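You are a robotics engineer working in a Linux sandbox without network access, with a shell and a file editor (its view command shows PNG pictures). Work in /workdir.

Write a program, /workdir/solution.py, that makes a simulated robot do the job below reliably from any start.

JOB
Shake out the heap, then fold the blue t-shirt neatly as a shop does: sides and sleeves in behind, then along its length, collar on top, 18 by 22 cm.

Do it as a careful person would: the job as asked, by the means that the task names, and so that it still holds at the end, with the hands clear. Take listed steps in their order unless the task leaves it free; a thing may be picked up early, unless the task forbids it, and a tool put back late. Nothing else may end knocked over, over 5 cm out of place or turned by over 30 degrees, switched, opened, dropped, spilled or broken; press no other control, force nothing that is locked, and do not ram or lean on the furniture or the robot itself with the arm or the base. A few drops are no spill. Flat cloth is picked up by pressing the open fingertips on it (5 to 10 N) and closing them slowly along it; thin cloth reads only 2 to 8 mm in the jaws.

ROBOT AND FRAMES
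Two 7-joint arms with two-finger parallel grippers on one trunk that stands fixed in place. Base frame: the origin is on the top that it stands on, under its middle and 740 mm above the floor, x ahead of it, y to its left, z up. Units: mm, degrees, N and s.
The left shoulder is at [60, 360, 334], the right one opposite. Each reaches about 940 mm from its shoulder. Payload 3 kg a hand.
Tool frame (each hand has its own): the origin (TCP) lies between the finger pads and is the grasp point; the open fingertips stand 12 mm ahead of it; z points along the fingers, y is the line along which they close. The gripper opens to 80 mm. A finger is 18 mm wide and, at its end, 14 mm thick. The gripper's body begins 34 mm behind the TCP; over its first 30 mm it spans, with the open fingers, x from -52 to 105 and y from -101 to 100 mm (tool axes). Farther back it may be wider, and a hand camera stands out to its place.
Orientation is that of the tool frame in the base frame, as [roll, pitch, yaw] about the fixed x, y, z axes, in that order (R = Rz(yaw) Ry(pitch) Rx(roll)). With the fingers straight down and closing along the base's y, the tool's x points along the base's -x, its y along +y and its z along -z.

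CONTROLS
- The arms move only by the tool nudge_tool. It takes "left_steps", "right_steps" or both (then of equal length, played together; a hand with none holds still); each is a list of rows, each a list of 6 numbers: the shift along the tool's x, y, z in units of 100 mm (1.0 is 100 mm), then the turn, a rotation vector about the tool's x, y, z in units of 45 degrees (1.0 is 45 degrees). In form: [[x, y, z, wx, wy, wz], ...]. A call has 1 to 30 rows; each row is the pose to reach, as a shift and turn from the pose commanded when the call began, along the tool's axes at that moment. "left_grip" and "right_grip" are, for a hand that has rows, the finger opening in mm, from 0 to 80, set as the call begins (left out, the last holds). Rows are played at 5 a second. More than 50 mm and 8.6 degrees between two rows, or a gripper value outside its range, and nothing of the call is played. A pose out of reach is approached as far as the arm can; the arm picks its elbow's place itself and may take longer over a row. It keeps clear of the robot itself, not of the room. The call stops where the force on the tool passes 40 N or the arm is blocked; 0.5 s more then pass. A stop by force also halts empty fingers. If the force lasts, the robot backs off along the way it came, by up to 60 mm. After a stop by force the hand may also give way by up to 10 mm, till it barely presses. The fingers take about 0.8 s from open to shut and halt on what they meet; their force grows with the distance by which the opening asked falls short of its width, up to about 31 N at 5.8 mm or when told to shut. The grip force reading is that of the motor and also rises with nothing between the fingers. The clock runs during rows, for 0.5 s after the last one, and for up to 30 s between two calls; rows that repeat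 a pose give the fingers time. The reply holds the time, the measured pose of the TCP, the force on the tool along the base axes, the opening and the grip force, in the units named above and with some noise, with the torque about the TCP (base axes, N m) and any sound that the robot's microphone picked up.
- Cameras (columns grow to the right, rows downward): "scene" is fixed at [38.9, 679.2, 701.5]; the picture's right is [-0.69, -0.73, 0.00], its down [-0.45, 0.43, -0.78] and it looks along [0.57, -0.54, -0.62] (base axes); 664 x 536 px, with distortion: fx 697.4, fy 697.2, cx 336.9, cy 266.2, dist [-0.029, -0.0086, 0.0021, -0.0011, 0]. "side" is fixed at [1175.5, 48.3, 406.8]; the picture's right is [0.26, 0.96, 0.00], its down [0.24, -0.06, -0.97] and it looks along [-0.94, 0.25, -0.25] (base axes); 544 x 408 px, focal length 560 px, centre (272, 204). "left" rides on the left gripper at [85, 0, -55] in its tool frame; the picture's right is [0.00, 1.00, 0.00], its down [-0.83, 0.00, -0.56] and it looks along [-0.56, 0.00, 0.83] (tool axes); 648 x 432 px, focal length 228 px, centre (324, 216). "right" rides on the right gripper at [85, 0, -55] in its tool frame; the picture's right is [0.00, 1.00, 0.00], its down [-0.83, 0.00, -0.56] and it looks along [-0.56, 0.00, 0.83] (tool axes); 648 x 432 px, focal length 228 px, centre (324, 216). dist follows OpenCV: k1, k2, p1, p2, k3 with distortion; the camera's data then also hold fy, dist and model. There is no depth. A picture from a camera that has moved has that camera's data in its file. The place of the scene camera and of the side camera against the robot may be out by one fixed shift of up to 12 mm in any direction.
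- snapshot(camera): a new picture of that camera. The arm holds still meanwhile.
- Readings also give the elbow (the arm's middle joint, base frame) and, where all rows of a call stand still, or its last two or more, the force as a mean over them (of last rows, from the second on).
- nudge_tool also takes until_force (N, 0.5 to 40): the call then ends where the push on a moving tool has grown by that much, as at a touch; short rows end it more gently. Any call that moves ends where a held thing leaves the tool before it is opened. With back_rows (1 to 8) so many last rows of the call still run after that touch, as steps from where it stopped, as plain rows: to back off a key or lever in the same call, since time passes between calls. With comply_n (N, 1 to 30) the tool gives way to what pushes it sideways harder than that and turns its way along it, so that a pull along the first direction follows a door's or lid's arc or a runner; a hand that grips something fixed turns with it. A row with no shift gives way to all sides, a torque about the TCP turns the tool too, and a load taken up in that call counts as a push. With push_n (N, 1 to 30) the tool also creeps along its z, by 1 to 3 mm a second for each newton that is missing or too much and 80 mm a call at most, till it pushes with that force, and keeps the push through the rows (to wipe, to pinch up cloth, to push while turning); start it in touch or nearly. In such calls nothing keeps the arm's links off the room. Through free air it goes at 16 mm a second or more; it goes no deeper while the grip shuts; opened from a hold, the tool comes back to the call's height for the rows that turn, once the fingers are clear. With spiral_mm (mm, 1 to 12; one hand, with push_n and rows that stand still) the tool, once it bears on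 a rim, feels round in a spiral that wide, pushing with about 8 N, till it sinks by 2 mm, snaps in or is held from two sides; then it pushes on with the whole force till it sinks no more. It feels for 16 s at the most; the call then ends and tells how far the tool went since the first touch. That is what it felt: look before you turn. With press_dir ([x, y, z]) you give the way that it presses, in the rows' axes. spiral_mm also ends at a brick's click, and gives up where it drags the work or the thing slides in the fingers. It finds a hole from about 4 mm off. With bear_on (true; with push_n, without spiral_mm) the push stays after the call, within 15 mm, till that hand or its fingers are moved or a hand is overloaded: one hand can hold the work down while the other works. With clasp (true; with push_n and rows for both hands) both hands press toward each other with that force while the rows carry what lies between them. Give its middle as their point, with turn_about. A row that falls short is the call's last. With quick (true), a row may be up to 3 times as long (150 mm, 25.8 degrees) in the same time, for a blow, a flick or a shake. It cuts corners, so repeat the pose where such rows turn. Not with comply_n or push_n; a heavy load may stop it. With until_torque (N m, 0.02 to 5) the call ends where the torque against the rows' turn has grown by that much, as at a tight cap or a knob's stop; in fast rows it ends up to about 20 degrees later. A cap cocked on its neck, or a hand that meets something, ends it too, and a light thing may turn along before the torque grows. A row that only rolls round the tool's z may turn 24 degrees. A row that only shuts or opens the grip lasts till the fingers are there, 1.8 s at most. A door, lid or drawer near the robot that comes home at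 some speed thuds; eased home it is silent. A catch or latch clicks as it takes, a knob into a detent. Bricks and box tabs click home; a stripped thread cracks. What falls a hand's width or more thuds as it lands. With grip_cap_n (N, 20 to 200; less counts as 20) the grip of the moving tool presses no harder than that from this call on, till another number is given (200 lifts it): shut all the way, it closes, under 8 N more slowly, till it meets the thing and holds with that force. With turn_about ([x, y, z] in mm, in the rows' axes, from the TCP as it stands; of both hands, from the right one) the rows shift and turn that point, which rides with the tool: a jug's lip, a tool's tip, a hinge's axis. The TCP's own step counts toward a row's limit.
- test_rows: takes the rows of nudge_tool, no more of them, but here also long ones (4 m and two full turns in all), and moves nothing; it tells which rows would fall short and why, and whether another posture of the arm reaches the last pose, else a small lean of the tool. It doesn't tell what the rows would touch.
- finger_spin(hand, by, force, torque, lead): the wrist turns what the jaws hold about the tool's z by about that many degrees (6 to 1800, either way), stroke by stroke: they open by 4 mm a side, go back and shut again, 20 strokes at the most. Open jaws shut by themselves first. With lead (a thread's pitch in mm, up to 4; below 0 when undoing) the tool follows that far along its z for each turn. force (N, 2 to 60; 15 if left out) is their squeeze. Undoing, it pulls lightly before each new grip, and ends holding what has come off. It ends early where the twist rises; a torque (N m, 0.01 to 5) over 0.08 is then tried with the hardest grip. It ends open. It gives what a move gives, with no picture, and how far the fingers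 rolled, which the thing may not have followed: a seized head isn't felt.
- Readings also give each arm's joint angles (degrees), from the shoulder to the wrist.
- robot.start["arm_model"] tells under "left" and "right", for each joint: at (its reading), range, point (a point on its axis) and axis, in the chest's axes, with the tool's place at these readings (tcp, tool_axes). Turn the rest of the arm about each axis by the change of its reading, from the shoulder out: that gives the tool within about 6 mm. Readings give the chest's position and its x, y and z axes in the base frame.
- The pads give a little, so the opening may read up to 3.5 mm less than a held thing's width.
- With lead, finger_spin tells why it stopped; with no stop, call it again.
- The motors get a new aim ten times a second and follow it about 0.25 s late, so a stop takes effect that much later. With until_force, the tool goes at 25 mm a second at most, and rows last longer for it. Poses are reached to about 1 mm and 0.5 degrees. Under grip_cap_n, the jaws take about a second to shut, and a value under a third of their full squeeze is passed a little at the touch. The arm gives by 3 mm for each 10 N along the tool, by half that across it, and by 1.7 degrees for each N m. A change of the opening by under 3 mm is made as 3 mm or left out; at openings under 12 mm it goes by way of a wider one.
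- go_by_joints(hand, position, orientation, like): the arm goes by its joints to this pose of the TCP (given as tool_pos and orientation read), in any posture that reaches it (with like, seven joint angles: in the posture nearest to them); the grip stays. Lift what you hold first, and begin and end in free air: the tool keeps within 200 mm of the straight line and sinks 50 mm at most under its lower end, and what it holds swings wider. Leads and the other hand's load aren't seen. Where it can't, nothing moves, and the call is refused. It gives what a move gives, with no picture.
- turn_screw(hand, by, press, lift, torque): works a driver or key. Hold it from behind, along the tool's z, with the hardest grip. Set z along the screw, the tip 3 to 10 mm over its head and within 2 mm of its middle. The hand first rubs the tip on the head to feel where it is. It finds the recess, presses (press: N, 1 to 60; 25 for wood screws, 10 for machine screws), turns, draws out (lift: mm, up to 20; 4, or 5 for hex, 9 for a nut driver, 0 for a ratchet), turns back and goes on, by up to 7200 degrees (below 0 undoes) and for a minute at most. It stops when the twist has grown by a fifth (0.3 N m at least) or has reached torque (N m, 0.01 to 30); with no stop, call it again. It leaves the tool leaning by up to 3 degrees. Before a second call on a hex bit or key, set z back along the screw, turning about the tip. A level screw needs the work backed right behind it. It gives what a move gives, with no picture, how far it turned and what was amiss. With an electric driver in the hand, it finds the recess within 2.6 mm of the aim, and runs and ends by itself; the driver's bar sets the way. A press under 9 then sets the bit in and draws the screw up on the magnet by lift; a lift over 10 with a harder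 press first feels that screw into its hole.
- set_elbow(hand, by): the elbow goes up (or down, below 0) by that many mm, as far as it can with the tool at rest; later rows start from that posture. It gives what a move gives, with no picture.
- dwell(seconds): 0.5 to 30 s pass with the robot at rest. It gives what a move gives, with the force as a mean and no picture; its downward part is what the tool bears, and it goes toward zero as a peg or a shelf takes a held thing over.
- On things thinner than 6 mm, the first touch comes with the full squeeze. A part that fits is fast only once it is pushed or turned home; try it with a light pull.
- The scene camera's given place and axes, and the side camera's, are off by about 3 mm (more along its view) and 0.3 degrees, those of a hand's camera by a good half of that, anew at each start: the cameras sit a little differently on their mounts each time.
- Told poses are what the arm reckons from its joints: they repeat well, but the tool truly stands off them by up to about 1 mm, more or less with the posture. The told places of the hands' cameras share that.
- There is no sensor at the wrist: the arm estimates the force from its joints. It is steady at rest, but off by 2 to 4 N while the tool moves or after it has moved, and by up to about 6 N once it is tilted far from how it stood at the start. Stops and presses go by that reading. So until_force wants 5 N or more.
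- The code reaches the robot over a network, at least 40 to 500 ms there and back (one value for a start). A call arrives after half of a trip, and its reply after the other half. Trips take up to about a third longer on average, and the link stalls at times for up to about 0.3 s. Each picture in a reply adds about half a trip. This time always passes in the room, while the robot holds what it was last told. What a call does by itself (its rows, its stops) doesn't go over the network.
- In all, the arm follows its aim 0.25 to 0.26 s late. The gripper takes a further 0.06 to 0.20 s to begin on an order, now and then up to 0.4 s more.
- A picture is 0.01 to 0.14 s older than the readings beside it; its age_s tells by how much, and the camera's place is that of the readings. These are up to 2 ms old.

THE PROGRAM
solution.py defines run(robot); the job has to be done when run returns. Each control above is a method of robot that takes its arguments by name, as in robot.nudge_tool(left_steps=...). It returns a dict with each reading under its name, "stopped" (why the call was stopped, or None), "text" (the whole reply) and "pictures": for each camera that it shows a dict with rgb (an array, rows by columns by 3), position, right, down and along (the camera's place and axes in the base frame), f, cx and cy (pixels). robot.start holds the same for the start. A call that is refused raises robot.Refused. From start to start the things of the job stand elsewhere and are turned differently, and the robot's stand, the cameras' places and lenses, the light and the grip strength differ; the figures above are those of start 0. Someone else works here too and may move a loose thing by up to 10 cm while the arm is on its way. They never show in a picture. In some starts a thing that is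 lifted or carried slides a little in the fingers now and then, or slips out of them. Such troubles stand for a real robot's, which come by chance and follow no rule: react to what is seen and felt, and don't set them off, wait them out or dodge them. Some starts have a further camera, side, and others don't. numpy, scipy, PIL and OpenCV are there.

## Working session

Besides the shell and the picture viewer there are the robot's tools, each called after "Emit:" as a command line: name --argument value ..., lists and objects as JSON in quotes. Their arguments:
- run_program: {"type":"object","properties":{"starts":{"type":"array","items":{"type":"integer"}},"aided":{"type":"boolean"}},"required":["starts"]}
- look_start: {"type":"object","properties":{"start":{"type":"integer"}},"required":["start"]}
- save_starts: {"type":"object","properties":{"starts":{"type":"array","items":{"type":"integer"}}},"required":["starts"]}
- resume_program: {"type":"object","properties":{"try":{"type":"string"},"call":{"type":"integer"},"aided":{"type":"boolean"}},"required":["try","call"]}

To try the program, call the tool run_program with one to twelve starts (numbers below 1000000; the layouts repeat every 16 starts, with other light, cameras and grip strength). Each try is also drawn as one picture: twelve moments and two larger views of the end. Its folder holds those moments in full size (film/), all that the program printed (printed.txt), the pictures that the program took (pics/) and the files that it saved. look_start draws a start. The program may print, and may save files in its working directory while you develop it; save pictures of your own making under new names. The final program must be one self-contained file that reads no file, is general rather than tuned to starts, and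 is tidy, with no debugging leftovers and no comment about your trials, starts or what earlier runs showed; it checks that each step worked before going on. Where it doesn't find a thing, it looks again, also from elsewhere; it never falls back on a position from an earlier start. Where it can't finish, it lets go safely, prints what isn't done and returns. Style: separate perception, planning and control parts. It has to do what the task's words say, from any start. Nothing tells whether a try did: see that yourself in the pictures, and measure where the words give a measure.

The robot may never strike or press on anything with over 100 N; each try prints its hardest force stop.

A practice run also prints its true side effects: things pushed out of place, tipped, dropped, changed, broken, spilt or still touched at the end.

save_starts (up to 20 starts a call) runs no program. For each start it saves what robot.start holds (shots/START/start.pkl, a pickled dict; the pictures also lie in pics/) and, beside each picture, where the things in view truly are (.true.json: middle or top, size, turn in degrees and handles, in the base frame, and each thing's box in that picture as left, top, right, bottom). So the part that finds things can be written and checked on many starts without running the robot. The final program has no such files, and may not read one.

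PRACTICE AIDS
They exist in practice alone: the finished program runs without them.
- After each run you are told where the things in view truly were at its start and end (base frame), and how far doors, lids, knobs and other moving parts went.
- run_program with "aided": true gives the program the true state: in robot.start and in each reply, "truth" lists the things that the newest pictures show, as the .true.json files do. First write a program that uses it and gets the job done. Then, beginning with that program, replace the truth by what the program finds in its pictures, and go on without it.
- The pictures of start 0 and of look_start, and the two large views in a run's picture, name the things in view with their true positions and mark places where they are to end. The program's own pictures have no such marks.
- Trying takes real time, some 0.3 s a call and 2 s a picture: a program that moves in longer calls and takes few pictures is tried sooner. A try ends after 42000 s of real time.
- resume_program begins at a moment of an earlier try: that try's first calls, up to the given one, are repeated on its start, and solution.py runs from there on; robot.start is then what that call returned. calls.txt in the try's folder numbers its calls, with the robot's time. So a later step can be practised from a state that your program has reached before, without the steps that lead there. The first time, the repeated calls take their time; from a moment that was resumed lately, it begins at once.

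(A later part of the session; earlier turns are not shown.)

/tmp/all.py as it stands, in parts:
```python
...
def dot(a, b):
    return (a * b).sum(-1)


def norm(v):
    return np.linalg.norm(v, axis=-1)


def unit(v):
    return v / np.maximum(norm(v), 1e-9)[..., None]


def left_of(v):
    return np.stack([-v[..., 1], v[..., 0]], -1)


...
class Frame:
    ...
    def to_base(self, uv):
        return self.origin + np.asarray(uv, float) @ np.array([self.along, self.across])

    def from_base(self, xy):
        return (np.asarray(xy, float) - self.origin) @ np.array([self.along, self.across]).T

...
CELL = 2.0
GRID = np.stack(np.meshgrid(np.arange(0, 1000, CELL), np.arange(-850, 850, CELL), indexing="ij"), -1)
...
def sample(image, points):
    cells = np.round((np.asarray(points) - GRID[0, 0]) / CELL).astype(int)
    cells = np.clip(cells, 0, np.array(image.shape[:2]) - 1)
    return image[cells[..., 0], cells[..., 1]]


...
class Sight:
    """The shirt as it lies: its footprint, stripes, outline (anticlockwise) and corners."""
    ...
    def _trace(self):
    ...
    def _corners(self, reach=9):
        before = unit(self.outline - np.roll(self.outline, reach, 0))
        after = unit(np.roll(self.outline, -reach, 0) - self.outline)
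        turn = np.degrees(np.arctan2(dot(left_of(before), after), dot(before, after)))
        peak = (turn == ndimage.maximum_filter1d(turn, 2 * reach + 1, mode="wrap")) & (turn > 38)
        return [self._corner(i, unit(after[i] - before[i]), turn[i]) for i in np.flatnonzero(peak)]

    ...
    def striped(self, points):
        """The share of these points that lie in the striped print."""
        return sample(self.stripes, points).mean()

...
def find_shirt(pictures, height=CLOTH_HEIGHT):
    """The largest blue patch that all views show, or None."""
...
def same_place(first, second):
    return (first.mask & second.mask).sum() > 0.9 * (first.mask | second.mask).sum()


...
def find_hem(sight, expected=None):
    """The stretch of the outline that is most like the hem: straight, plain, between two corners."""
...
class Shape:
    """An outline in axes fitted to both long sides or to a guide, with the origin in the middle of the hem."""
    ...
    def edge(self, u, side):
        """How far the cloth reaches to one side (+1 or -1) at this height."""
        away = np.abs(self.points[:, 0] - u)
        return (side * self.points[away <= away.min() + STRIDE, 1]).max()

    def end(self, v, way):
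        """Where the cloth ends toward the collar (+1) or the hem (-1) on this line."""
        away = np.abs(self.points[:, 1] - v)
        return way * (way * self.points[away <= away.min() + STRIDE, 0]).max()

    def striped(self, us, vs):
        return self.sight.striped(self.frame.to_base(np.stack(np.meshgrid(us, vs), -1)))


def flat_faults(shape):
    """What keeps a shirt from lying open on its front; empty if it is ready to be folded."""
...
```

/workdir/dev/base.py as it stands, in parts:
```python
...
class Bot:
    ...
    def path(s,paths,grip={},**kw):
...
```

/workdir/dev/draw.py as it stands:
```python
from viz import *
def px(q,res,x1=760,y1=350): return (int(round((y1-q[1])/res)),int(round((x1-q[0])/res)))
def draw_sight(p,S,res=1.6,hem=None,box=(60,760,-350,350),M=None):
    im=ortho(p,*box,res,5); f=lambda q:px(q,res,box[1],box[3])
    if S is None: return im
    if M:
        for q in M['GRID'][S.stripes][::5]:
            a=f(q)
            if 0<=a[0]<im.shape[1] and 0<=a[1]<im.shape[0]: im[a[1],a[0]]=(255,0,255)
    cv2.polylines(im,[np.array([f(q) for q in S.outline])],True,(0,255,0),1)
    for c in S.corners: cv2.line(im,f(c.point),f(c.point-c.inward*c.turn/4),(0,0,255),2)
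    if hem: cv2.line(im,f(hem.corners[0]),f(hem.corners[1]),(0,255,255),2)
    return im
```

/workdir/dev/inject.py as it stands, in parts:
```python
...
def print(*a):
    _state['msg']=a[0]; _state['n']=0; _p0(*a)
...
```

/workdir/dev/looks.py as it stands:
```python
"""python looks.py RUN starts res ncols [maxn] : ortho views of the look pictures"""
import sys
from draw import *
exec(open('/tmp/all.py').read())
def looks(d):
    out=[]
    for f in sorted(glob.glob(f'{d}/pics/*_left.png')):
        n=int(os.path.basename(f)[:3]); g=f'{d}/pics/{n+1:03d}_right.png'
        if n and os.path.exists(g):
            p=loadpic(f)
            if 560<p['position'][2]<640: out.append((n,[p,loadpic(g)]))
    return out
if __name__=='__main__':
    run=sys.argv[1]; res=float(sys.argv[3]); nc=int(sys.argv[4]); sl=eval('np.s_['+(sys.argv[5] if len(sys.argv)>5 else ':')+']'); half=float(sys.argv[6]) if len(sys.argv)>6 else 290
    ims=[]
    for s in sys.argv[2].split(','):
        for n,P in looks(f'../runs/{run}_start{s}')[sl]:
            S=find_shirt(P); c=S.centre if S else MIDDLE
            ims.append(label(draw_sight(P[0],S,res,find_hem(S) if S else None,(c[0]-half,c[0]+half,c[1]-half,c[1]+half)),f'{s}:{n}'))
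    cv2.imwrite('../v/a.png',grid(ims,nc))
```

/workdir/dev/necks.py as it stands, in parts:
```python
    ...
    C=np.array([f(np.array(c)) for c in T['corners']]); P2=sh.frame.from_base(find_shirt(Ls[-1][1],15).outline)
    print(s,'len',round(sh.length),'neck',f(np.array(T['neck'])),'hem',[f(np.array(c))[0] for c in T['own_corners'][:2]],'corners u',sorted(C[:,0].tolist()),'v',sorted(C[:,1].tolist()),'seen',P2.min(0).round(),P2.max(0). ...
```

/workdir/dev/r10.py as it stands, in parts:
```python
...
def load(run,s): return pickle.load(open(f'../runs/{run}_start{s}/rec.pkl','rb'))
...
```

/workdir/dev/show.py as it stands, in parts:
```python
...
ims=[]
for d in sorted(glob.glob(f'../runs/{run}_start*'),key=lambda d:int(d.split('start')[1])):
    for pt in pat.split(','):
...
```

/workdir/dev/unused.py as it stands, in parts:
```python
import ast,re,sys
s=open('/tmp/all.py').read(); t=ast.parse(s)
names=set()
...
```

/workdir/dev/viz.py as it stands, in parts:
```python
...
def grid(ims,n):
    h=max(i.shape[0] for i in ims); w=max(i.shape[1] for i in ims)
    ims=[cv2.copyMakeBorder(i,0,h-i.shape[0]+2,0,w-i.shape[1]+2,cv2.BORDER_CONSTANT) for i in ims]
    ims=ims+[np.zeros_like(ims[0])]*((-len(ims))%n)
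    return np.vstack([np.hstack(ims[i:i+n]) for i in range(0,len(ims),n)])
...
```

View /workdir/v/a.png

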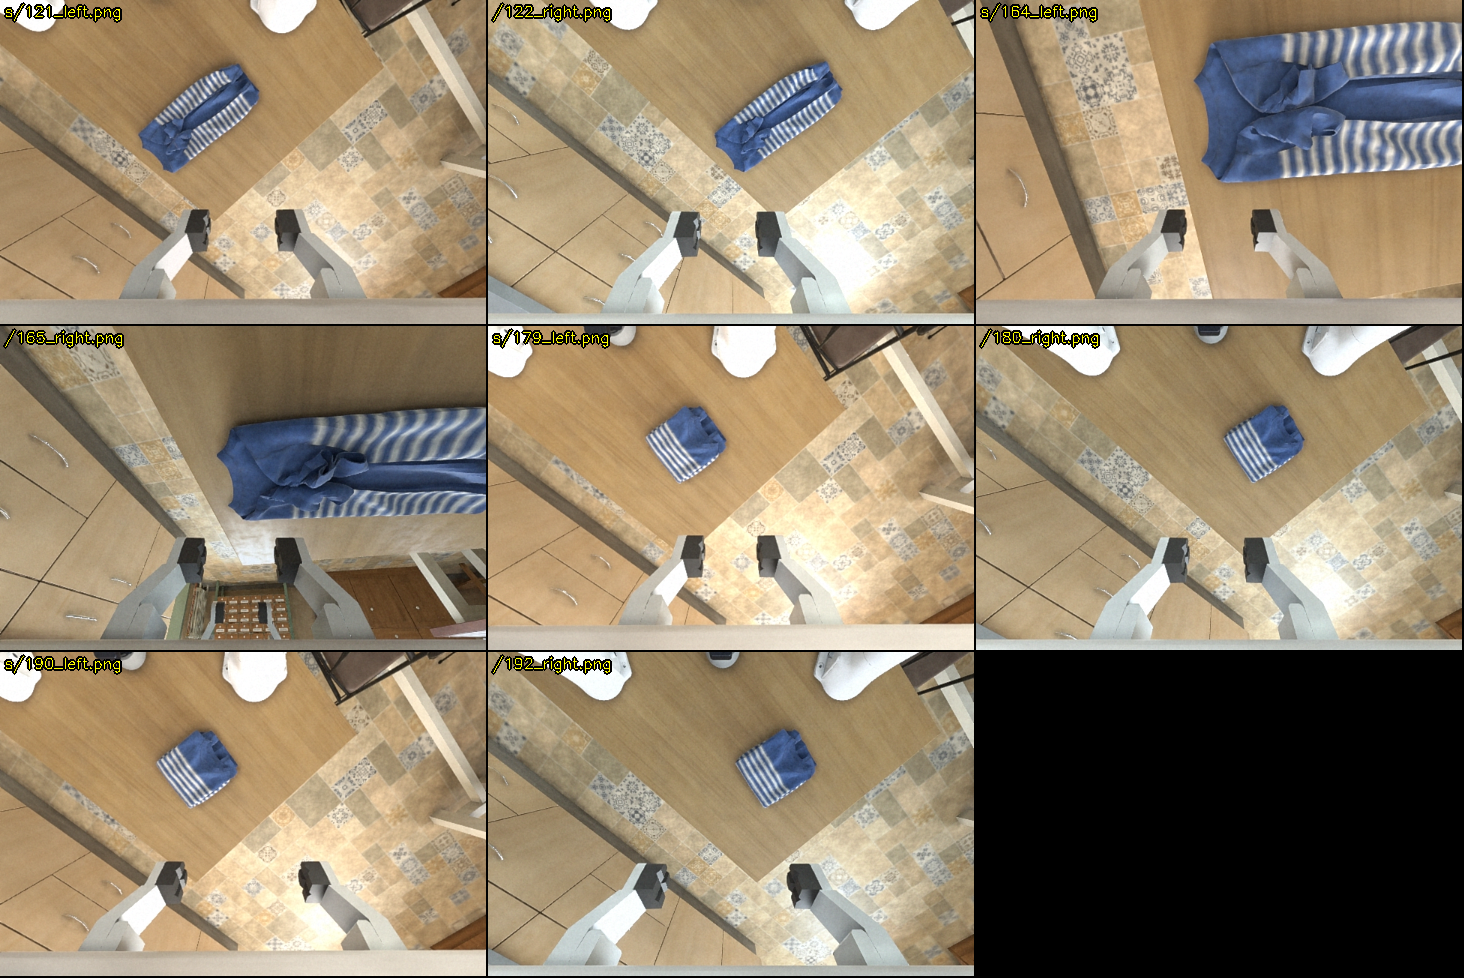

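```bash
cd /workdir/dev; cat > slide.py <<'E'
import sys
from looks import *
for run in sys.argv[1:]:
  for d in sorted(glob.glob(f'../runs/{run}_start*')):
    L=looks(d); S=[find_shirt(P) for n,P in L]
    for k in range(len(S)-1):
        if not(68000<S[k].area<85000 and S[k+1].area<46000): continue
        q=S[k].outline-S[k].centre; ax=np.linalg.svd(q,full_matrices=False)[2][0]
        if np.ptp(q@ax)<400: continue
        if dot(S[k+1].centre-S[k].centre,ax)>0: ax=-ax
        sh=Shape(S[k],ax); out=[]
        for j in (k+1,k+2):
            if j>=len(S) or S[j].area>46000: continue
            p=find_shirt(L[j][1],15); P=sh.frame.from_base(p.outline)
            us=np.arange(0,260,2.); st=np.array([p.striped(sh.frame.to_base([(u,v) for v in range(-50,51,4)])) for u in us])
            out.append('ends %4.0f %4.0f yoke %4.0f'%(P[:,0].min(),P[np.abs(P[:,1])<60,0].max(),us[np.argmax(st>0.5)]))
        lines=[sh.edge(sh.length-45,s)-10 for s in (1,-1)]
        print(d[-12:],'len %.0f shoulders %.0f %.0f'%(sh.length,sh.end(lines[0],1),sh.end(-lines[1],1)),' | '.join(out))
E
python slide.py 014 015 016
```

```text
014_start101 len 428 shoulders 419 402 ends   -5  197 yoke   62 | ends  -24  197 yoke   62
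014_start102 len 431 shoulders 428 415 ends  -16  195 yoke   60 | ends  -30  194 yoke   60
014_start103 len 435 shoulders 423 413 ends  -22  200 yoke   64 | ends  -25  199 yoke   64
014_start104 len 423 shoulders 406 409 ends  -11  195 yoke   90 | ends  -13  194 yoke   86
014_start105 len 430 shoulders 417 410 ends  -32  197 yoke   62 | ends  -31  198 yoke   62
014_start106 len 428 shoulders 420 418 ends  -21  192 yoke   68
014_start108 len 429 shoulders 418 410 ends  -10  198 yoke   74 | ends  -14  198 yoke   72
014_start109 len 426 shoulders 413 418 ends  -19  200 yoke   88 | ends  -22  198 yoke   84
014_start111 len 436 shoulders 427 419 ends  -31  203 yoke   56 | ends  -31  203 yoke   56
/014_start96 len 435 shoulders 424 422 ends  -24  197 yoke   64 | ends  -22  198 yoke   64
/014_start98 len 429 shoulders 417 419 ends  -20  191 yoke   60 | ends  -41  184 yoke   32
/014_start99 len 436 shoulders 424 420 ends  -12  204 yoke   74 | ends -106  122 yoke    0
015_start113 len 430 shoulders 414 426 ends    3  214 yoke   94 | ends    1  210 yoke   86
015_start114 len 434 shoulders 426 410 ends    3  206 yoke   90 | ends    2  206 yoke   90
015_start115 len 434 shoulders 413 422 ends  -11  211 yoke   84 | ends  -12  212 yoke   84
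015_start116 len 430 shoulders 415 413 ends  -18  202 yoke   72 | ends  -21  202 yoke   70
015_start118 len 436 shoulders 408 408 ends    7  219 yoke  114 | ends    3  219 yoke  112
015_start119 len 441 shoulders 422 423 ends    5  219 yoke   92 | ends    4  218 yoke   88
015_start121 len 430 shoulders 420 426 ends  -10  208 yoke   78 | ends   -6  208 yoke   78
015_start121 len 433 shoulders 417 415 ends    1  217 yoke   96 | ends    1  217 yoke   94
015_start123 len 434 shoulders 420 417 ends  -37  228 yoke  134 | ends  -38  230 yoke  140
015_start125 len 436 shoulders 424 420 ends    5  216 yoke   94 | ends   -3  216 yoke   92
015_start126 len 440 shoulders 420 423 ends   -8  218 yoke  106 | ends   -8  217 yoke  106
016_start128 len 432 shoulders 422 416 ends  -35  196 yoke   48 | ends  -35  196 yoke   46
016_start129 len 425 shoulders 411 406 ends  -12  197 yoke   86 | ends  -13  197 yoke   86
016_start129 len 429 shoulders 413 413 ends   -5  201 yoke   78 | ends   -9  201 yoke   78
016_start130 len 436 shoulders 426 417 ends  -23  199 yoke   76 | ends  -26  198 yoke   66
016_start131 len 427 shoulders 413 415 ends  -11  198 yoke   64 | ends  -15  197 yoke   58
016_start132 len 432 shoulders 415 415 ends   -8  205 yoke   84 | ends   -9  205 yoke   84
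016_start134 len 426 shoulders 417 408 ends   -4  204 yoke   90 | ends   -7  203 yoke   88
016_start135 len 432 shoulders 420 415 ends  -18  199 yoke   66 | ends  -18  199 yoke   66
016_start136 len 426 shoulders 413 404 ends   -8  202 yoke   82 | ends  -11  201 yoke   76
016_start137 len 437 shoulders 425 419 ends   -7  208 yoke   78 | ends   -9  208 yoke   78
016_start140 len 428 shoulders 419 397 ends  -17  200 yoke   74 | ends  -20  200 yoke   72
016_start142 len 426 shoulders 406 413 ends   -1  217 yoke  112
```

```bash
cd /workdir/dev; cat lastfold.py; python lastfold.py $(cd ../runs; ls -d 014_start* 015_start11[3-9] 015_start12[1356]) 2>&1 | cut -c1-200 | head -70; cd ../runs; for d in 016_*; do echo $d $(awk '{printf "%s",substr($4,1,1)}' $d/calls.txt | tail -c 75); done
```

```text
import sys,re,ast,numpy as np
for d in sys.argv[1:]:
    L=open(f'../runs/{d}/log.txt').read().split('## Folding the collar end over')
    prev=[l for l in L[0].splitlines() if '|' in l][-1]
    m=re.search(r'\| (\[\[.*\]\]) (\[.*?\]) (\S+) (\S+)',prev); c=np.array(ast.literal_eval(m.group(1)),float); n=np.array(ast.literal_eval(m.group(2)),float)
    o=c[:2].mean(0)[:2]; a=n[:2]-o; a/=np.linalg.norm(a); b=np.array([-a[1],a[0]]); H=np.degrees(np.arctan2(a[1],a[0]))
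    print('==',d,'hem',o,'heading %d'%H)
    for l in L[1].splitlines():
        if l.startswith('##'): print('   ',l[:90]); continue
        m=re.search(r'^(\d+) t\S+ w\d+ (.*?) L(\[.*?\]) F(\[.*?\]) g(\S+) R(\[.*?\]) F(\[.*?\]) g(\S+) (.*?)\| (\[\[.*\]\]) (\[.*?\])',l)
        if not m: continue
        P=[np.array(ast.literal_eval(m.group(k))) for k in (3,6)]
        if P[0][2]>140: continue
        f=lambda p:'(%d,%d,%d)'%((p[:2]-o)@a,(p[:2]-o)@b,p[2])
        g=lambda p:f(p)+' y%d t%d r%d'%((p[3]-H+180)%360-180,p[4],p[5])
        c=np.array(ast.literal_eval(m.group(10))); n=np.array(ast.literal_eval(m.group(11)))
        print('  ',m.group(1),re.sub(r'r\w*=\S+','',m.group(2)).replace('  ',' '),g(P[0]),'g'+m.group(5),g(P[1]),'g'+m.group(8),m.group(9)[:40],'| tips',f(c[2]),f(c[3]),'neck',f(n))
== 014_start101 hem [490.  202.5] heading -110
   128 l=5 lg  (387,-107,27) y85 t12 r0 g40.3 (402,60,26) y85 t-12 r0 g40.1    | tips (355,59,17) (310,-7,9) neck (420,0,2)
   129 l=4 push_n=8.0 (388,-105,18) y85 t12 r0 g40.3 (401,58,17) y85 t-12 r1 g40.1    | tips (355,60,16) (310,-7,9) neck (420,0,2)
   130 l=1 push_n=8.0 lg  (388,-105,17) y85 t12 r0 g2.4 (400,58,17) y85 t-12 r0 g6.2    | tips (367,59,17) (319,-10,10) neck (421,2,3)
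   131 l=21  (39,-81,65) y85 t12 r0 g2.4 (55,91,61) y85 t-4 r0 g4.3    | tips (92,98,12) (64,6,11) neck (66,33,47)
   132 l=1  (30,-82,42) y85 t12 r0 g2.4 (46,92,42) y85 t0 r0 g4.3    | tips (91,98,11) (62,7,12) neck (57,34,29)
   133 l=1 lg  (30,-82,42) y85 t12 r0 g16.6 (46,92,42) y85 t0 r0 g16.3    | tips (88,92,11) (63,7,13) neck (56,33,30)
   134 l=7 lg  (7,-81,42) y85 t12 r0 g32.4 (23,95,42) y85 t0 r0 g32.2 STOP stopped in row 4 (left hand): the a | tips (88,92,12) (63,7,13) neck (49,38,30)
   135 l=5 lg  (7,-80,42) y85 t12 r0 g32.4 (22,95,42) y85 t0 r0 g32.2 STOP stopped in row 2 (left hand): the a | tips (87,93,12) (63,7,12) neck (49,38,31)
   136 l=5 lg  (7,-80,42) y85 t12 r0 g32.4 (22,95,42) y85 t0 r0 g32.2 STOP stopped in row 1 (left hand): the a | tips (87,93,12) (63,7,12) neck (48,37,31)
   137 l=5 lg  (7,-80,42) y85 t12 r0 g32.4 (22,95,42) y85 t0 r0 g32.2 STOP stopped in row 1 (left hand): the a | tips (87,93,12) (63,7,12) neck (48,37,31)
   138 l=5 lg  (7,-80,42) y85 t12 r0 g32.4 (22,95,41) y85 t0 r0 g32.2 STOP stopped in row 1 (left hand): the a | tips (87,93,12) (63,7,12) neck (48,37,31)
   139 l=5 lg  (7,-80,42) y85 t12 r0 g32.4 (22,95,41) y85 t0 r0 g32.2 STOP stopped in row 1 (left hand): the a | tips (87,93,12) (63,7,12) neck (48,37,31)
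    ## The folded shirt measures 193 by 204 mm
    ## Smoothing the collar
    ## The folded shirt measures 190 by 222 mm
    ## The shirt is folded
== 014_start102 hem [538.5 237. ] heading -126
   121 l=5 lg  (405,-73,26) y88 t12 r0 g39.4 (409,61,27) y-91 t12 r0 g40.1    | tips (309,7,11) (330,-24,24) neck (419,0,2)
   122 l=4 push_n=8.0 (405,-72,18) y88 t12 r0 g39.4 (409,60,23) y-91 t12 r0 g40.1    | tips (309,7,11) (330,-24,24) neck (419,0,2)
   123 l=1 push_n=8.0 lg  (405,-71,18) y88 t12 r0 g2.4 (409,60,19) y-91 t12 r0 g2.7    | tips (318,5,11) (343,-27,26) neck (425,3,3)
   124 l=20  (36,-83,40) y88 t12 r0 g2.0 (41,87,41) y-90 t0 r-18 g2.7    | tips (84,7,21) (78,-19,4) neck (44,12,29)
   125 l=1 lg  (36,-83,40) y88 t12 r0 g16.3 (41,87,41) y-90 t0 r-18 g15.6    | tips (85,11,23) (77,-17,4) neck (48,31,32)
   126 l=7 lg  (-43,-82,41) y88 t12 r0 g32.3 (-38,97,42) y-91 t0 r-18 g31.6    | tips (85,10,23) (77,-17,4) neck (20,38,37)
    ## The folded shirt measures 182 by 210 mm
    ## Smoothing the collar
   136 l=3 (114,2,59) y178 t0 r0 g70.0 (650,242,432) y126 t0 r0 g69.7    | tips (85,10,23) (77,-17,4) neck (20,38,36)
   137 l=15 (-46,6,33) y178 t0 r0 g70.0 (650,242,432) y126 t0 r0 g69.7    | tips (85,9,23) (77,-17,4) neck (-10,33,8)
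    ## The folded shirt measures 183 by 223 mm
    ## The shirt is folded
== 014_start103 hem [232.5 230. ] heading -41
   105 l=5 lg  (403,73,27) y89 t-24 r0 g39.7 (400,-74,27) y88 t12 r0 g40.3    | tips (311,51,16) (323,-10,22) neck (418,0,2)
   106 l=4 push_n=8.0 (404,69,19) y89 t-24 r0 g39.8 (400,-74,22) y88 t12 r0 g40.3    | tips (311,51,16) (324,-11,22) neck (419,0,2)
   107 l=1 push_n=8.0 lg  (405,68,18) y89 t-24 r0 g6.1 (401,-72,18) y88 t12 r0 g1.8    | tips (327,50,17) (335,-10,22) neck (426,0,5)
   108 l=21  (37,98,36) y88 t-36 r0 g4.8 (35,-77,39) y88 t12 r18 g1.8    | tips (73,56,9) (80,4,5) neck (44,15,28)
   109 l=1 lg  (37,98,36) y88 t-36 r0 g15.8 (34,-77,39) y88 t12 r18 g15.8    | tips (74,57,10) (80,5,5) neck (47,28,37)
   110 l=7 lg  (-40,101,42) y88 t-36 r0 g31.8 (-43,-74,42) y88 t12 r18 g31.8    | tips (74,58,12) (80,5,5) neck (-15,27,2)
    ## The folded shirt measures 179 by 223 mm
    ## Smoothing the collar
    ## The folded shirt measures 178 by 225 mm
    ## The shirt is folded
== 014_start104 hem [580. 153.] heading -141
   134 l=5 lg  (379,-67,27) y86 t12 r0 g40.2 (386,85,27) y86 t-24 r0 g39.6    | tips (305,66,18) (272,-47,19) neck (403,0,2)
   135 l=4 push_n=8.0 (378,-65,18) y86 t12 r0 g40.2 (387,82,21) y86 t-24 r0 g39.6    | tips (305,66,18) (272,-47,19) neck (403,0,2)
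   136 l=1 push_n=8.0 lg  (379,-64,18) y86 t12 r0 g3.2 (386,81,19) y86 t-24 r0 g2.0    | tips (314,65,18) (284,-50,18) neck (405,-1,3)
   137 l=19  (160,-85,72) y87 t12 r0 g3.2 (165,87,74) y87 t-12 r0 g2.0    | tips (209,57,9) (207,-54,23) neck (172,-5,62)
   138 l=8  (146,-84,75) y86 t12 r0 g3.2 (143,92,76) y87 t-12 r0 g2.0    | tips (190,58,9) (194,-51,18) neck (154,-2,65)
   139 l=7  (144,-84,75) y86 t12 r0 g3.2 (143,91,76) y87 t-12 r0 g2.0 STOP stopped in row 2 (left hand): the a | tips (187,57,9) (193,-51,17) neck (153,-2,65)
   140 l=7  (104,-81,77) y86 t12 r0 g3.2 (99,94,78) y87 t-12 r0 g2.0    | tips (147,60,10) (160,-47,17) neck (111,0,67)
   141 l=5  (59,-80,79) y87 t12 r0 g3.2 (56,97,80) y86 t-12 r0 g2.0    | tips (104,63,10) (119,-43,16) neck (66,1,69)
   142 l=3  (22,-77,43) y86 t12 r0 g3.2 (32,98,43) y87 t-12 r0 g2.0    | tips (98,63,9) (107,-44,15) neck (36,3,34)
   143 l=1 lg  (22,-77,42) y86 t12 r0 g16.0 (33,98,42) y86 t-12 r0 g16.0    | tips (99,62,9) (109,-40,16) neck (42,17,40)
   144 l=7 lg  (-58,-72,42) y86 t12 r0 g32.0 (-48,102,42) y87 t-12 r0 g32.0    | tips (99,62,9) (109,-41,16) neck (0,16,23)
    ## The folded shirt measures 182 by 214 mm
    ## Smoothing the collar
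   153 l=3 (102,6,59) y177 t0 r0 g70.0 (544,309,433) y141 t0 r0 g70.0    | tips (99,62,9) (109,-41,16) neck (0,16,23)
   154 l=15 (-56,15,32) y176 t0 r0 g70.0 (544,309,433) y141 t0 r0 g70.0    | tips (98,63,9) (104,-42,15) neck (-6,18,18)
    ## The folded shirt measures 184 by 210 mm
    ## The shirt is folded
== 014_start105 hem [292. 165.] heading -88
   94 l=5 lg  (387,-88,28) y85 t12 r0 g39.6 (396,68,27) y86 t-24 r0 g40.0    | tips (321,48,14) (280,-30,17) neck (411,0,2)
   95 l=4 push_n=8.0 (387,-87,22) y85 t12 r0 g39.6 (396,65,18) y86 t-24 r0 g39.6    | tips (321,47,15) (280,-30,17) neck (411,0,2)
   96 l=1 push_n=8.0 lg  (388,-86,18) y85 t12 r0 g1.9 (396,65,18) y86 t-24 r0 g4.4    | tips (336,48,15) (293,-32,15) neck (411,7,4)
   97 l=21  (23,-82,39) y86 t0 r18 g1.9 (38,92,38) y86 t-36 r0 g4.1    | tips (66,62,10) (98,-55,18) neck (41,24,28)
   98 l=1 lg  (24,-82,39) y86 t0 r18 g15.5 (38,92,37) y85 t-36 r0 g15.9    | tips (66,61,10) (98,-54,18) neck (42,29,32)
   99 l=7 lg  (-54,-75,42) y85 t-20 r18 g31.8 (-42,100,43) y85 t-36 r0 g31.8    | tips (66,61,12) (97,-55,18) neck (-33,25,2)
    ## The folded shirt measures 188 by 225 mm
    ## Smoothing the collar
    ## The folded shirt measures 188 by 225 mm
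    ## The shirt is folded
016_start128 nnnnnnnntnnssttnssnnnnnnnntnssttnssnnnnnnnntnssttnssnnnnnnnntnsssttnnnntnss
016_start129 nnntnnssttnssnnnnnnnntnssttnssnnnnnnnntnssttnnssnnnnnnnnnnntnsssttnnnntnsss
016_start130 ttnssnnnnnnnntnssttnssnnnnnnnntnssstttttttttttttttnssnnnnnnnntnssttnnnntnss
016_start131 nssttnnssnnnnnnnntnnssttnnssnnnnnnnntnnsstttttnssnnnnnnnntnsssttnnnnntnnsss
016_start132 nnnnnnnntnnsssttnssnnnnnnnntnssttnsnnnnnnnntnssttnssnnnnnnnntnsssttnnnntnss
016_start134 tnnssttnssnnnnnnnntnssttnssnnnnnnnntnsstttttttnnssnnnnnnnnntnnsssttnnnntnss
016_start135 nnntnssttnssnnnnnnnntnsssttnssnnnnnnnntnssttnnssnnnnnnnnnnnntnsssttnnnntnss
016_start136 nnnnnntnssttnssnnnnnnnntnssttnssnnnnnnnntnssttttnnssnnnnnnnntnnssttnnnntnss
016_start137 nnnnttnnssttnssnnnnnnnntnssttnssnnnnnnnntnssssttnnssnnnnnnnntnsssttnnnntnss
016_start140 ssttnssnnnnnnnntnsssttnssnnnnnnnntnssttttttttnssnnnnnnnnnnnntnsssttnnnntnss
016_start141 nnnnnntntnssttnssnnnnnnnnnntnssttnssnnnnnnnnnnnnnnnnntntnsssttnssnnnnnnnnnn
016_start142 nnnnnnntnssttttttttttttttttttttttttttttttttttttttnssnnnnnnnntnsssttnnnntnss
```

```bash
cd /workdir/dev; cat hems.py draw.py; ls ../runs | sed 's/_start.*//' | uniq -c; ls ../runs/015_start118/pics | head -20; python - <<'E'
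import pickle
R=pickle.load(open('../runs/015_start118/rec.pkl','rb'))
print([ (i,n) for i,(n,k,r) in enumerate(R) if n=='snapshot'][:8]); print([r for n,k,r in R if n=='snapshot'][2].keys())
E
```

```text
import sys
from looks import *
for d in sorted(sum([glob.glob(f'../runs/{r}_start*') for r in sys.argv[1:]],[])):
    out=[]
    for n,P in looks(d):
        S=find_shirt(P)
        if S is None: continue
        h=find_hem(S)
        if h is None: out.append('-' if S.area>50000 or not out else '.'); continue
        sh=Shape(S,h.frame.along)
        if sh.edges(1).mean()+sh.edges(-1).mean()<270: break
        out.append(('UP' if h.face_up else 'dn')+'%d'%sh.length)
        if not flat_faults(sh): break
    print(d[8:],*out,flush=True)
from viz import *
def px(q,res,x1=760,y1=350): return (int(round((y1-q[1])/res)),int(round((x1-q[0])/res)))
def draw_sight(p,S,res=1.6,hem=None,box=(60,760,-350,350),M=None):
    im=ortho(p,*box,res,5); f=lambda q:px(q,res,box[1],box[3])
    if S is None: return im
    if M:
        for q in M['GRID'][S.stripes][::5]:
            a=f(q)
            if 0<=a[0]<im.shape[1] and 0<=a[1]<im.shape[0]: im[a[1],a[0]]=(255,0,255)
    cv2.polylines(im,[np.array([f(q) for q in S.outline])],True,(0,255,0),1)
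    for c in S.corners: cv2.line(im,f(c.point),f(c.point-c.inward*c.turn/4),(0,0,255),2)
    if hem: cv2.line(im,f(hem.corners[0]),f(hem.corners[1]),(0,255,255),2)
    return im
      1 002
      1 003
     12 004
      6 005
      6 006
      6 007
      6 008
      6 009
      6 010
      1 011
      1 012
     12 013
     12 014
     12 015
     12 016
000_left.json
000_left.png
000_right.json
000_right.png
000_scene.json
000_scene.png
000_side.json
000_side.png
003_left.json
003_left.png
004_right.json
004_right.png
008_left.json
008_left.png
009_right.json
009_right.png
014_left.json
014_left.png
015_right.json
015_right.png
[(2, 'snapshot'), (3, 'snapshot'), (6, 'snapshot'), (7, 'snapshot'), (11, 'snapshot'), (12, 'snapshot'), (25, 'snapshot'), (26, 'snapshot')]
dict_keys(['stopped', 'text', 'taken', 'truth'])
```

```bash
cd /workdir/dev; cat > mkdata.py <<'E'
import sys,pickle
from looks import *
D=[]
for d in sorted(glob.glob('../runs/01[03456]_start*')+glob.glob('../runs/00[78]_start*')):
    T={}
    if os.path.exists(d+'/rec.pkl'):
        snaps=[r for n,k,r in pickle.load(open(d+'/rec.pkl','rb')) if n=='snapshot']
        fs=sorted({int(os.path.basename(f)[:3]) for f in glob.glob(d+'/pics/*.png')}-{0})
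        if len(fs)==len(snaps): T={n:(r.get('truth') or [None])[0] for n,r in zip(fs,snaps)}
        else: print(d,'mismatch',len(fs),len(snaps))
    folding=False; last=None
    for n,P in looks(d):
        S=find_shirt(P)
        if S is None: continue
        if folding:
            folding=S.area>46000; continue
        if last is not None and same_place(last,S): continue
        last=S; h=find_hem(S); flat=bool(h and not flat_faults(Shape(S,h.frame.along)))
        D.append(dict(d=d[8:],n=n,mask=np.packbits(S.mask),stripes=np.packbits(S.stripes),T=T.get(n),flat=flat)); folding=flat
pickle.dump(D,open('data.pkl','wb')); print(len(D),sum(x['T'] is not None for x in D),sum(x['flat'] for x in D))
E
time python mkdata.py
```

```text
338 206 55
real	1m52.578s
user	1m49.987s
sys	0m2.955s
```

```bash
cd /workdir/dev; cat > data.py <<'E'
import pickle
from draw import *
exec(open('/tmp/all.py').read())
def sights():
    out=[]
    for x in pickle.load(open('/workdir/dev/data.pkl','rb')):
        S=Sight.__new__(Sight); n=GRID.shape[0]*GRID.shape[1]
        S.mask,S.stripes=(np.unpackbits(x[k])[:n].reshape(GRID.shape[:2])>0 for k in ('mask','stripes'))
        S.area=S.mask.sum()*CELL**2; S.centre=GRID[S.mask].mean(0); S.outline=S._trace(); S.corners=S._corners()
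        S.T=x['T']; S.name=x['d'].replace('_start','.')[1:]+':%d'%x['n']; S.flat=x['flat']; out.append(S)
    return out
def tile(S,hem=None,pair=None,res=3.2,half=300,text=''):
    c=S.centre; N=int(2*half/res); X,Y=np.meshgrid(c[0]+half-res*np.arange(N),c[1]+half-res*np.arange(N),indexing='ij'); q=np.stack([X,Y],-1)
    im=np.full((N,N,3),235,np.uint8); im[sample(S.mask,q)]=(190,130,90); im[sample(S.stripes,q)]=(225,195,175)
    f=lambda p:(int((c[1]+half-p[1])/res),int((c[0]+half-p[0])/res))
    if S.T:
        for i,p in enumerate(S.T['own_corners']): cv2.circle(im,f(p),3,(0,160,0) if i<2 else (200,0,200),-1)
        cv2.circle(im,f(S.T['neck']),3,(0,0,0),1)
    for k in S.corners: cv2.line(im,f(k.point),f(k.point-k.inward*k.turn/4),(200,0,200) if getattr(k,'sleeve',0)>0.5 else (0,0,255),2)
    if hem: cv2.line(im,f(hem.corners[0]),f(hem.corners[1]),(0,200,255),2)
    if pair: cv2.line(im,f(pair[0].point),f(pair[1].point),(0,0,0),1)
    cv2.putText(im,S.name+' '+text,(2,10),cv2.FONT_HERSHEY_SIMPLEX,0.36,(0,0,0),1); im[-1]=im[:,-1]=120
    return im
def true_hem(S,h):
    if not S.T: return None
    t=np.array(S.T['own_corners'])[:2,:2]; c=np.array(h.corners)
    return min(norm(c-t).max(),norm(c-t[::-1]).max())
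E
cat > /tmp/v.py <<'E'
import sys; sys.path.insert(0,'/workdir/dev')
from data import *
A=[S for S in sights() if not S.flat and S.area>45000]
odd=[]
for S in A:
    h=find_hem(S); e=true_hem(S,h) if h else None
    good=h and (e is not None and e<45) and h.doubt<2
    if not good: odd.append(tile(S,h,text='' if not h else '%.1f'%h.doubt))
print(len(A),len(odd))
k=int(sys.argv[1]); cv2.imwrite('/workdir/v/a.png',grid(odd[k*64:k*64+64],8))
E
python /tmp/v.py 0
```

```text
168 112
```

View /workdir/v/a.png

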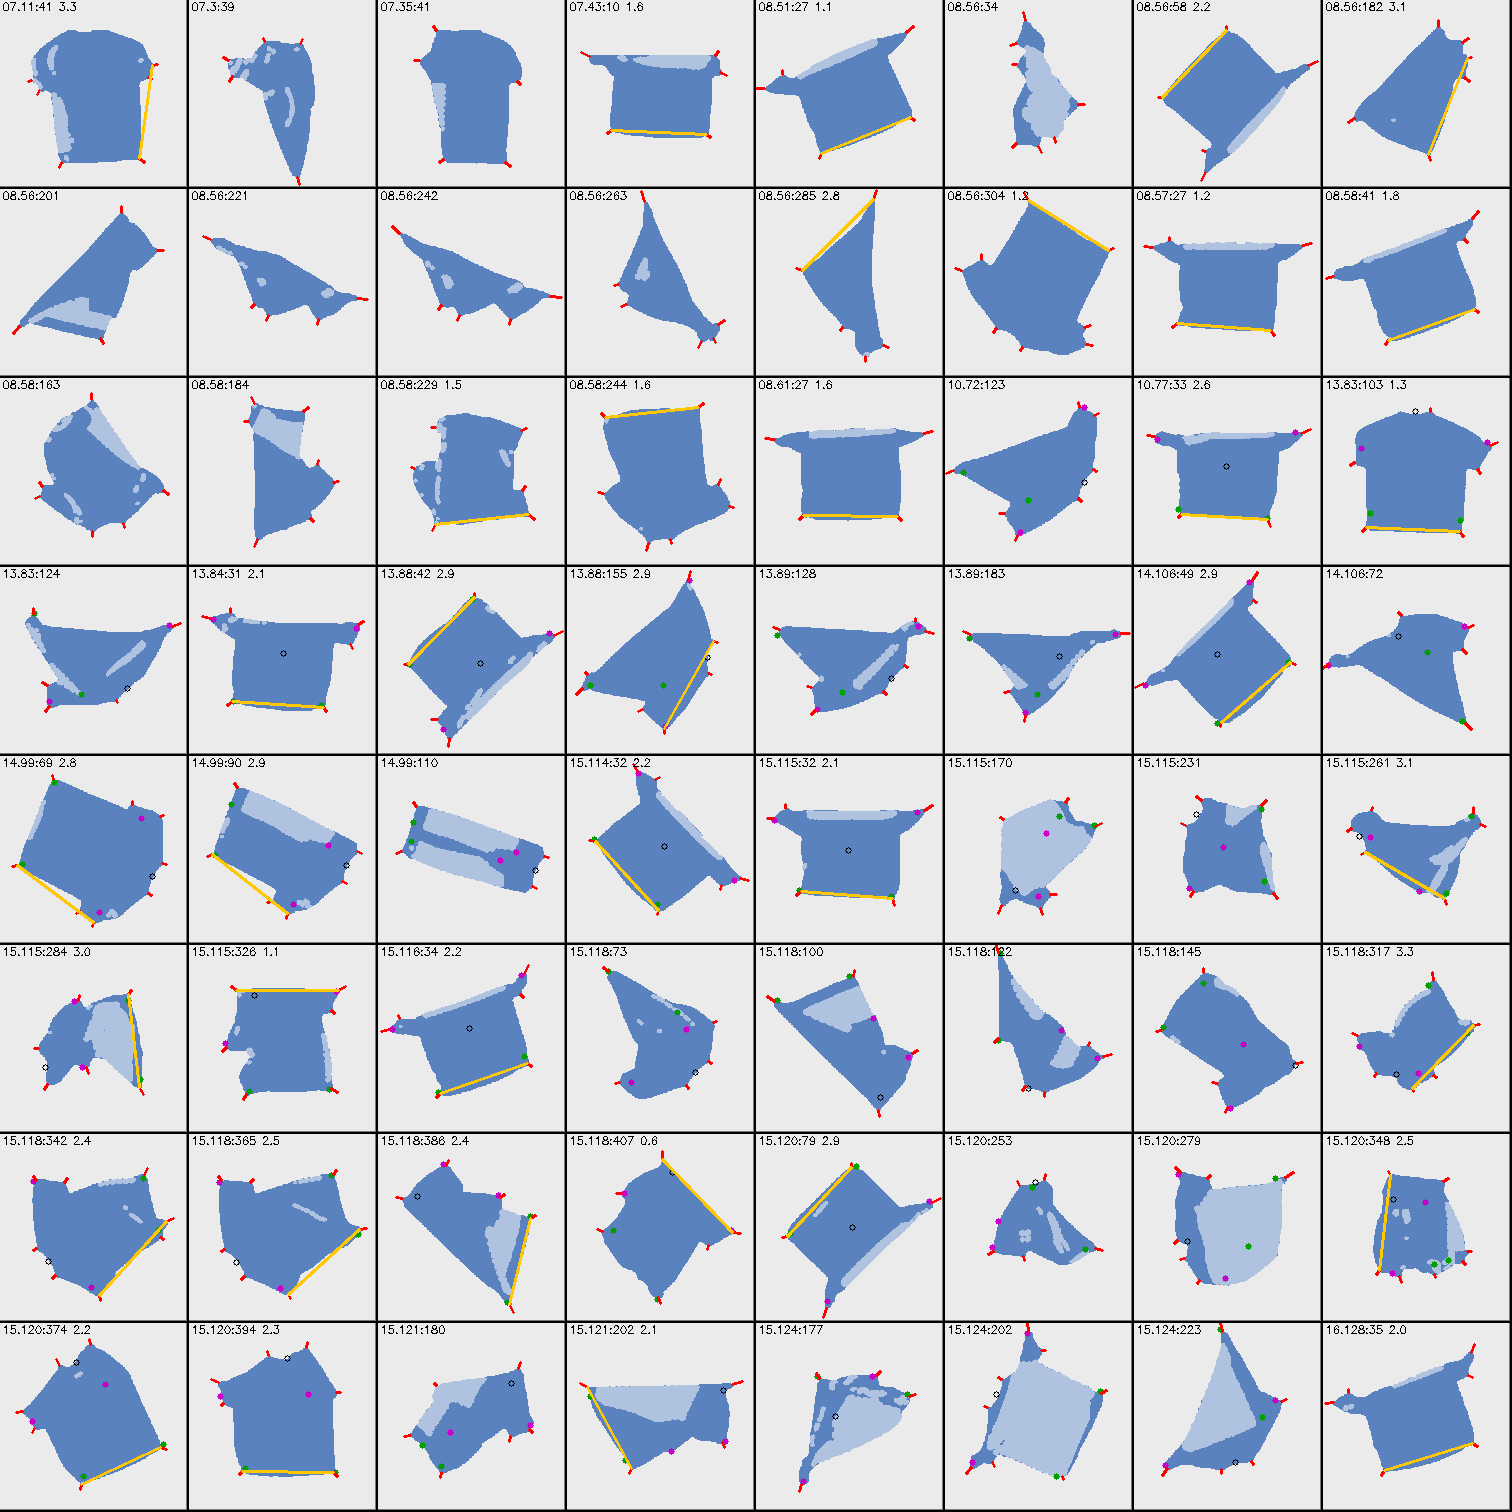

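```bash
cd /workdir/dev; python /tmp/v.py 1; cat > /tmp/f.py <<'E'
import sys; sys.path.insert(0,'/workdir/dev')
from data import *
A=[S for S in sights() if S.area>45000 and S.T]
def turns(o,r):
    b=unit(o-np.roll(o,r,0)); a=unit(np.roll(o,-r,0)-o); return np.degrees(np.arctan2(dot(left_of(b),a),dot(b,a)))
R=[]
for S in A:
    t=np.array(S.T['own_corners'])[:,:2]; n=len(S.outline); T9,T16=turns(S.outline,9),turns(S.outline,16)
    for c in S.corners:
        d=norm(t-c.point); lab=0 if d.min()>50 else 1 if d.argmin()<2 else 2
        if lab==0 and d[2:].min()<115: lab=3
        if lab==0 and norm(np.array(S.T['neck'][:2])-c.point)<80: lab=4
        w=lambda T,k:T[(c.index+np.arange(-k,k+1))%n].min()
        R.append((lab,S.flat,c.turn,T16[c.index],w(T9,35),w(T9,45),w(T9,55),w(T16,45),w(T16,55),w(T16,62)))
R=np.array(R,float); np.set_printoptions(precision=0,suppress=True,linewidth=200)
for flat in (0,1):
  for lab,name in enumerate(('other','hem','tip','cuff','neck')):
    m=(R[:,0]==lab)&(R[:,1]==flat)
    if m.any(): print(flat,name,m.sum(),*[np.percentile(R[m,k],[10,30,50,70,90]) for k in (2,3,5,6,7,8)])
E
python /tmp/f.py
```

```text
168 112
0 other 6 [44. 51. 61. 68. 71.] [53. 56. 67. 77. 79.] [-38. -34. -20.  -8.  -5.] [-38. -34. -20.  -8.  -5.] [-27. -17.  -6.  -4.  -2.] [-27. -17.  -6.  -4.  -2.]
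0 hem 188 [59. 70. 76. 81. 93.] [65. 74. 79. 84. 98.] [-42. -23. -16.  -8.  -5.] [-46. -28. -18. -10.  -6.] [-37. -15.  -8.  -4.  -2.] [-45. -26. -15.  -8.  -4.]
0 tip 183 [ 61.  78.  97. 107. 119.] [ 57.  81. 110. 122. 130.] [-80. -70. -59. -53. -36.] [-80. -70. -59. -53. -37.] [-77. -64. -58. -51. -38.] [-77. -64. -59. -52. -39.]
0 cuff 82 [44. 52. 58. 62. 71.] [23. 35. 42. 50. 66.] [-85. -78. -71. -52. -30.] [-85. -78. -71. -56. -37.] [-78. -70. -62. -42. -26.] [-78. -70. -63. -51. -32.]
0 neck 62 [45. 49. 54. 62. 83.] [36. 41. 48. 62. 89.] [-57. -34. -22. -18. -14.] [-57. -35. -23. -18. -14.] [-55. -36. -23. -18. -12.] [-55. -37. -23. -19. -13.]
1 hem 74 [60. 70. 73. 78. 86.] [67. 75. 78. 81. 87.] [-16. -10.  -7.  -5.  -3.] [-16. -10.  -8.  -5.  -3.] [-8. -6. -5. -3. -2.] [-8. -6. -5. -3. -2.]
1 tip 41 [41. 47. 54. 62. 83.] [20. 35. 49. 60. 78.] [-66. -61. -52. -47. -43.] [-66. -63. -52. -47. -43.] [-57. -52. -44. -41. -34.] [-59. -54. -45. -41. -34.]
1 cuff 67 [40. 45. 55. 60. 72.] [39. 48. 51. 55. 67.] [-68. -61. -52. -46. -28.] [-68. -63. -55. -50. -42.] [-59. -52. -43. -35. -21.] [-61. -56. -47. -43. -35.]
1 neck 73 [45. 48. 50. 52. 54.] [37. 39. 41. 42. 45.] [-23. -20. -19. -18. -16.] [-23. -20. -19. -18. -16.] [-28. -27. -24. -22. -21.] [-28. -27. -24. -22. -21.]
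```

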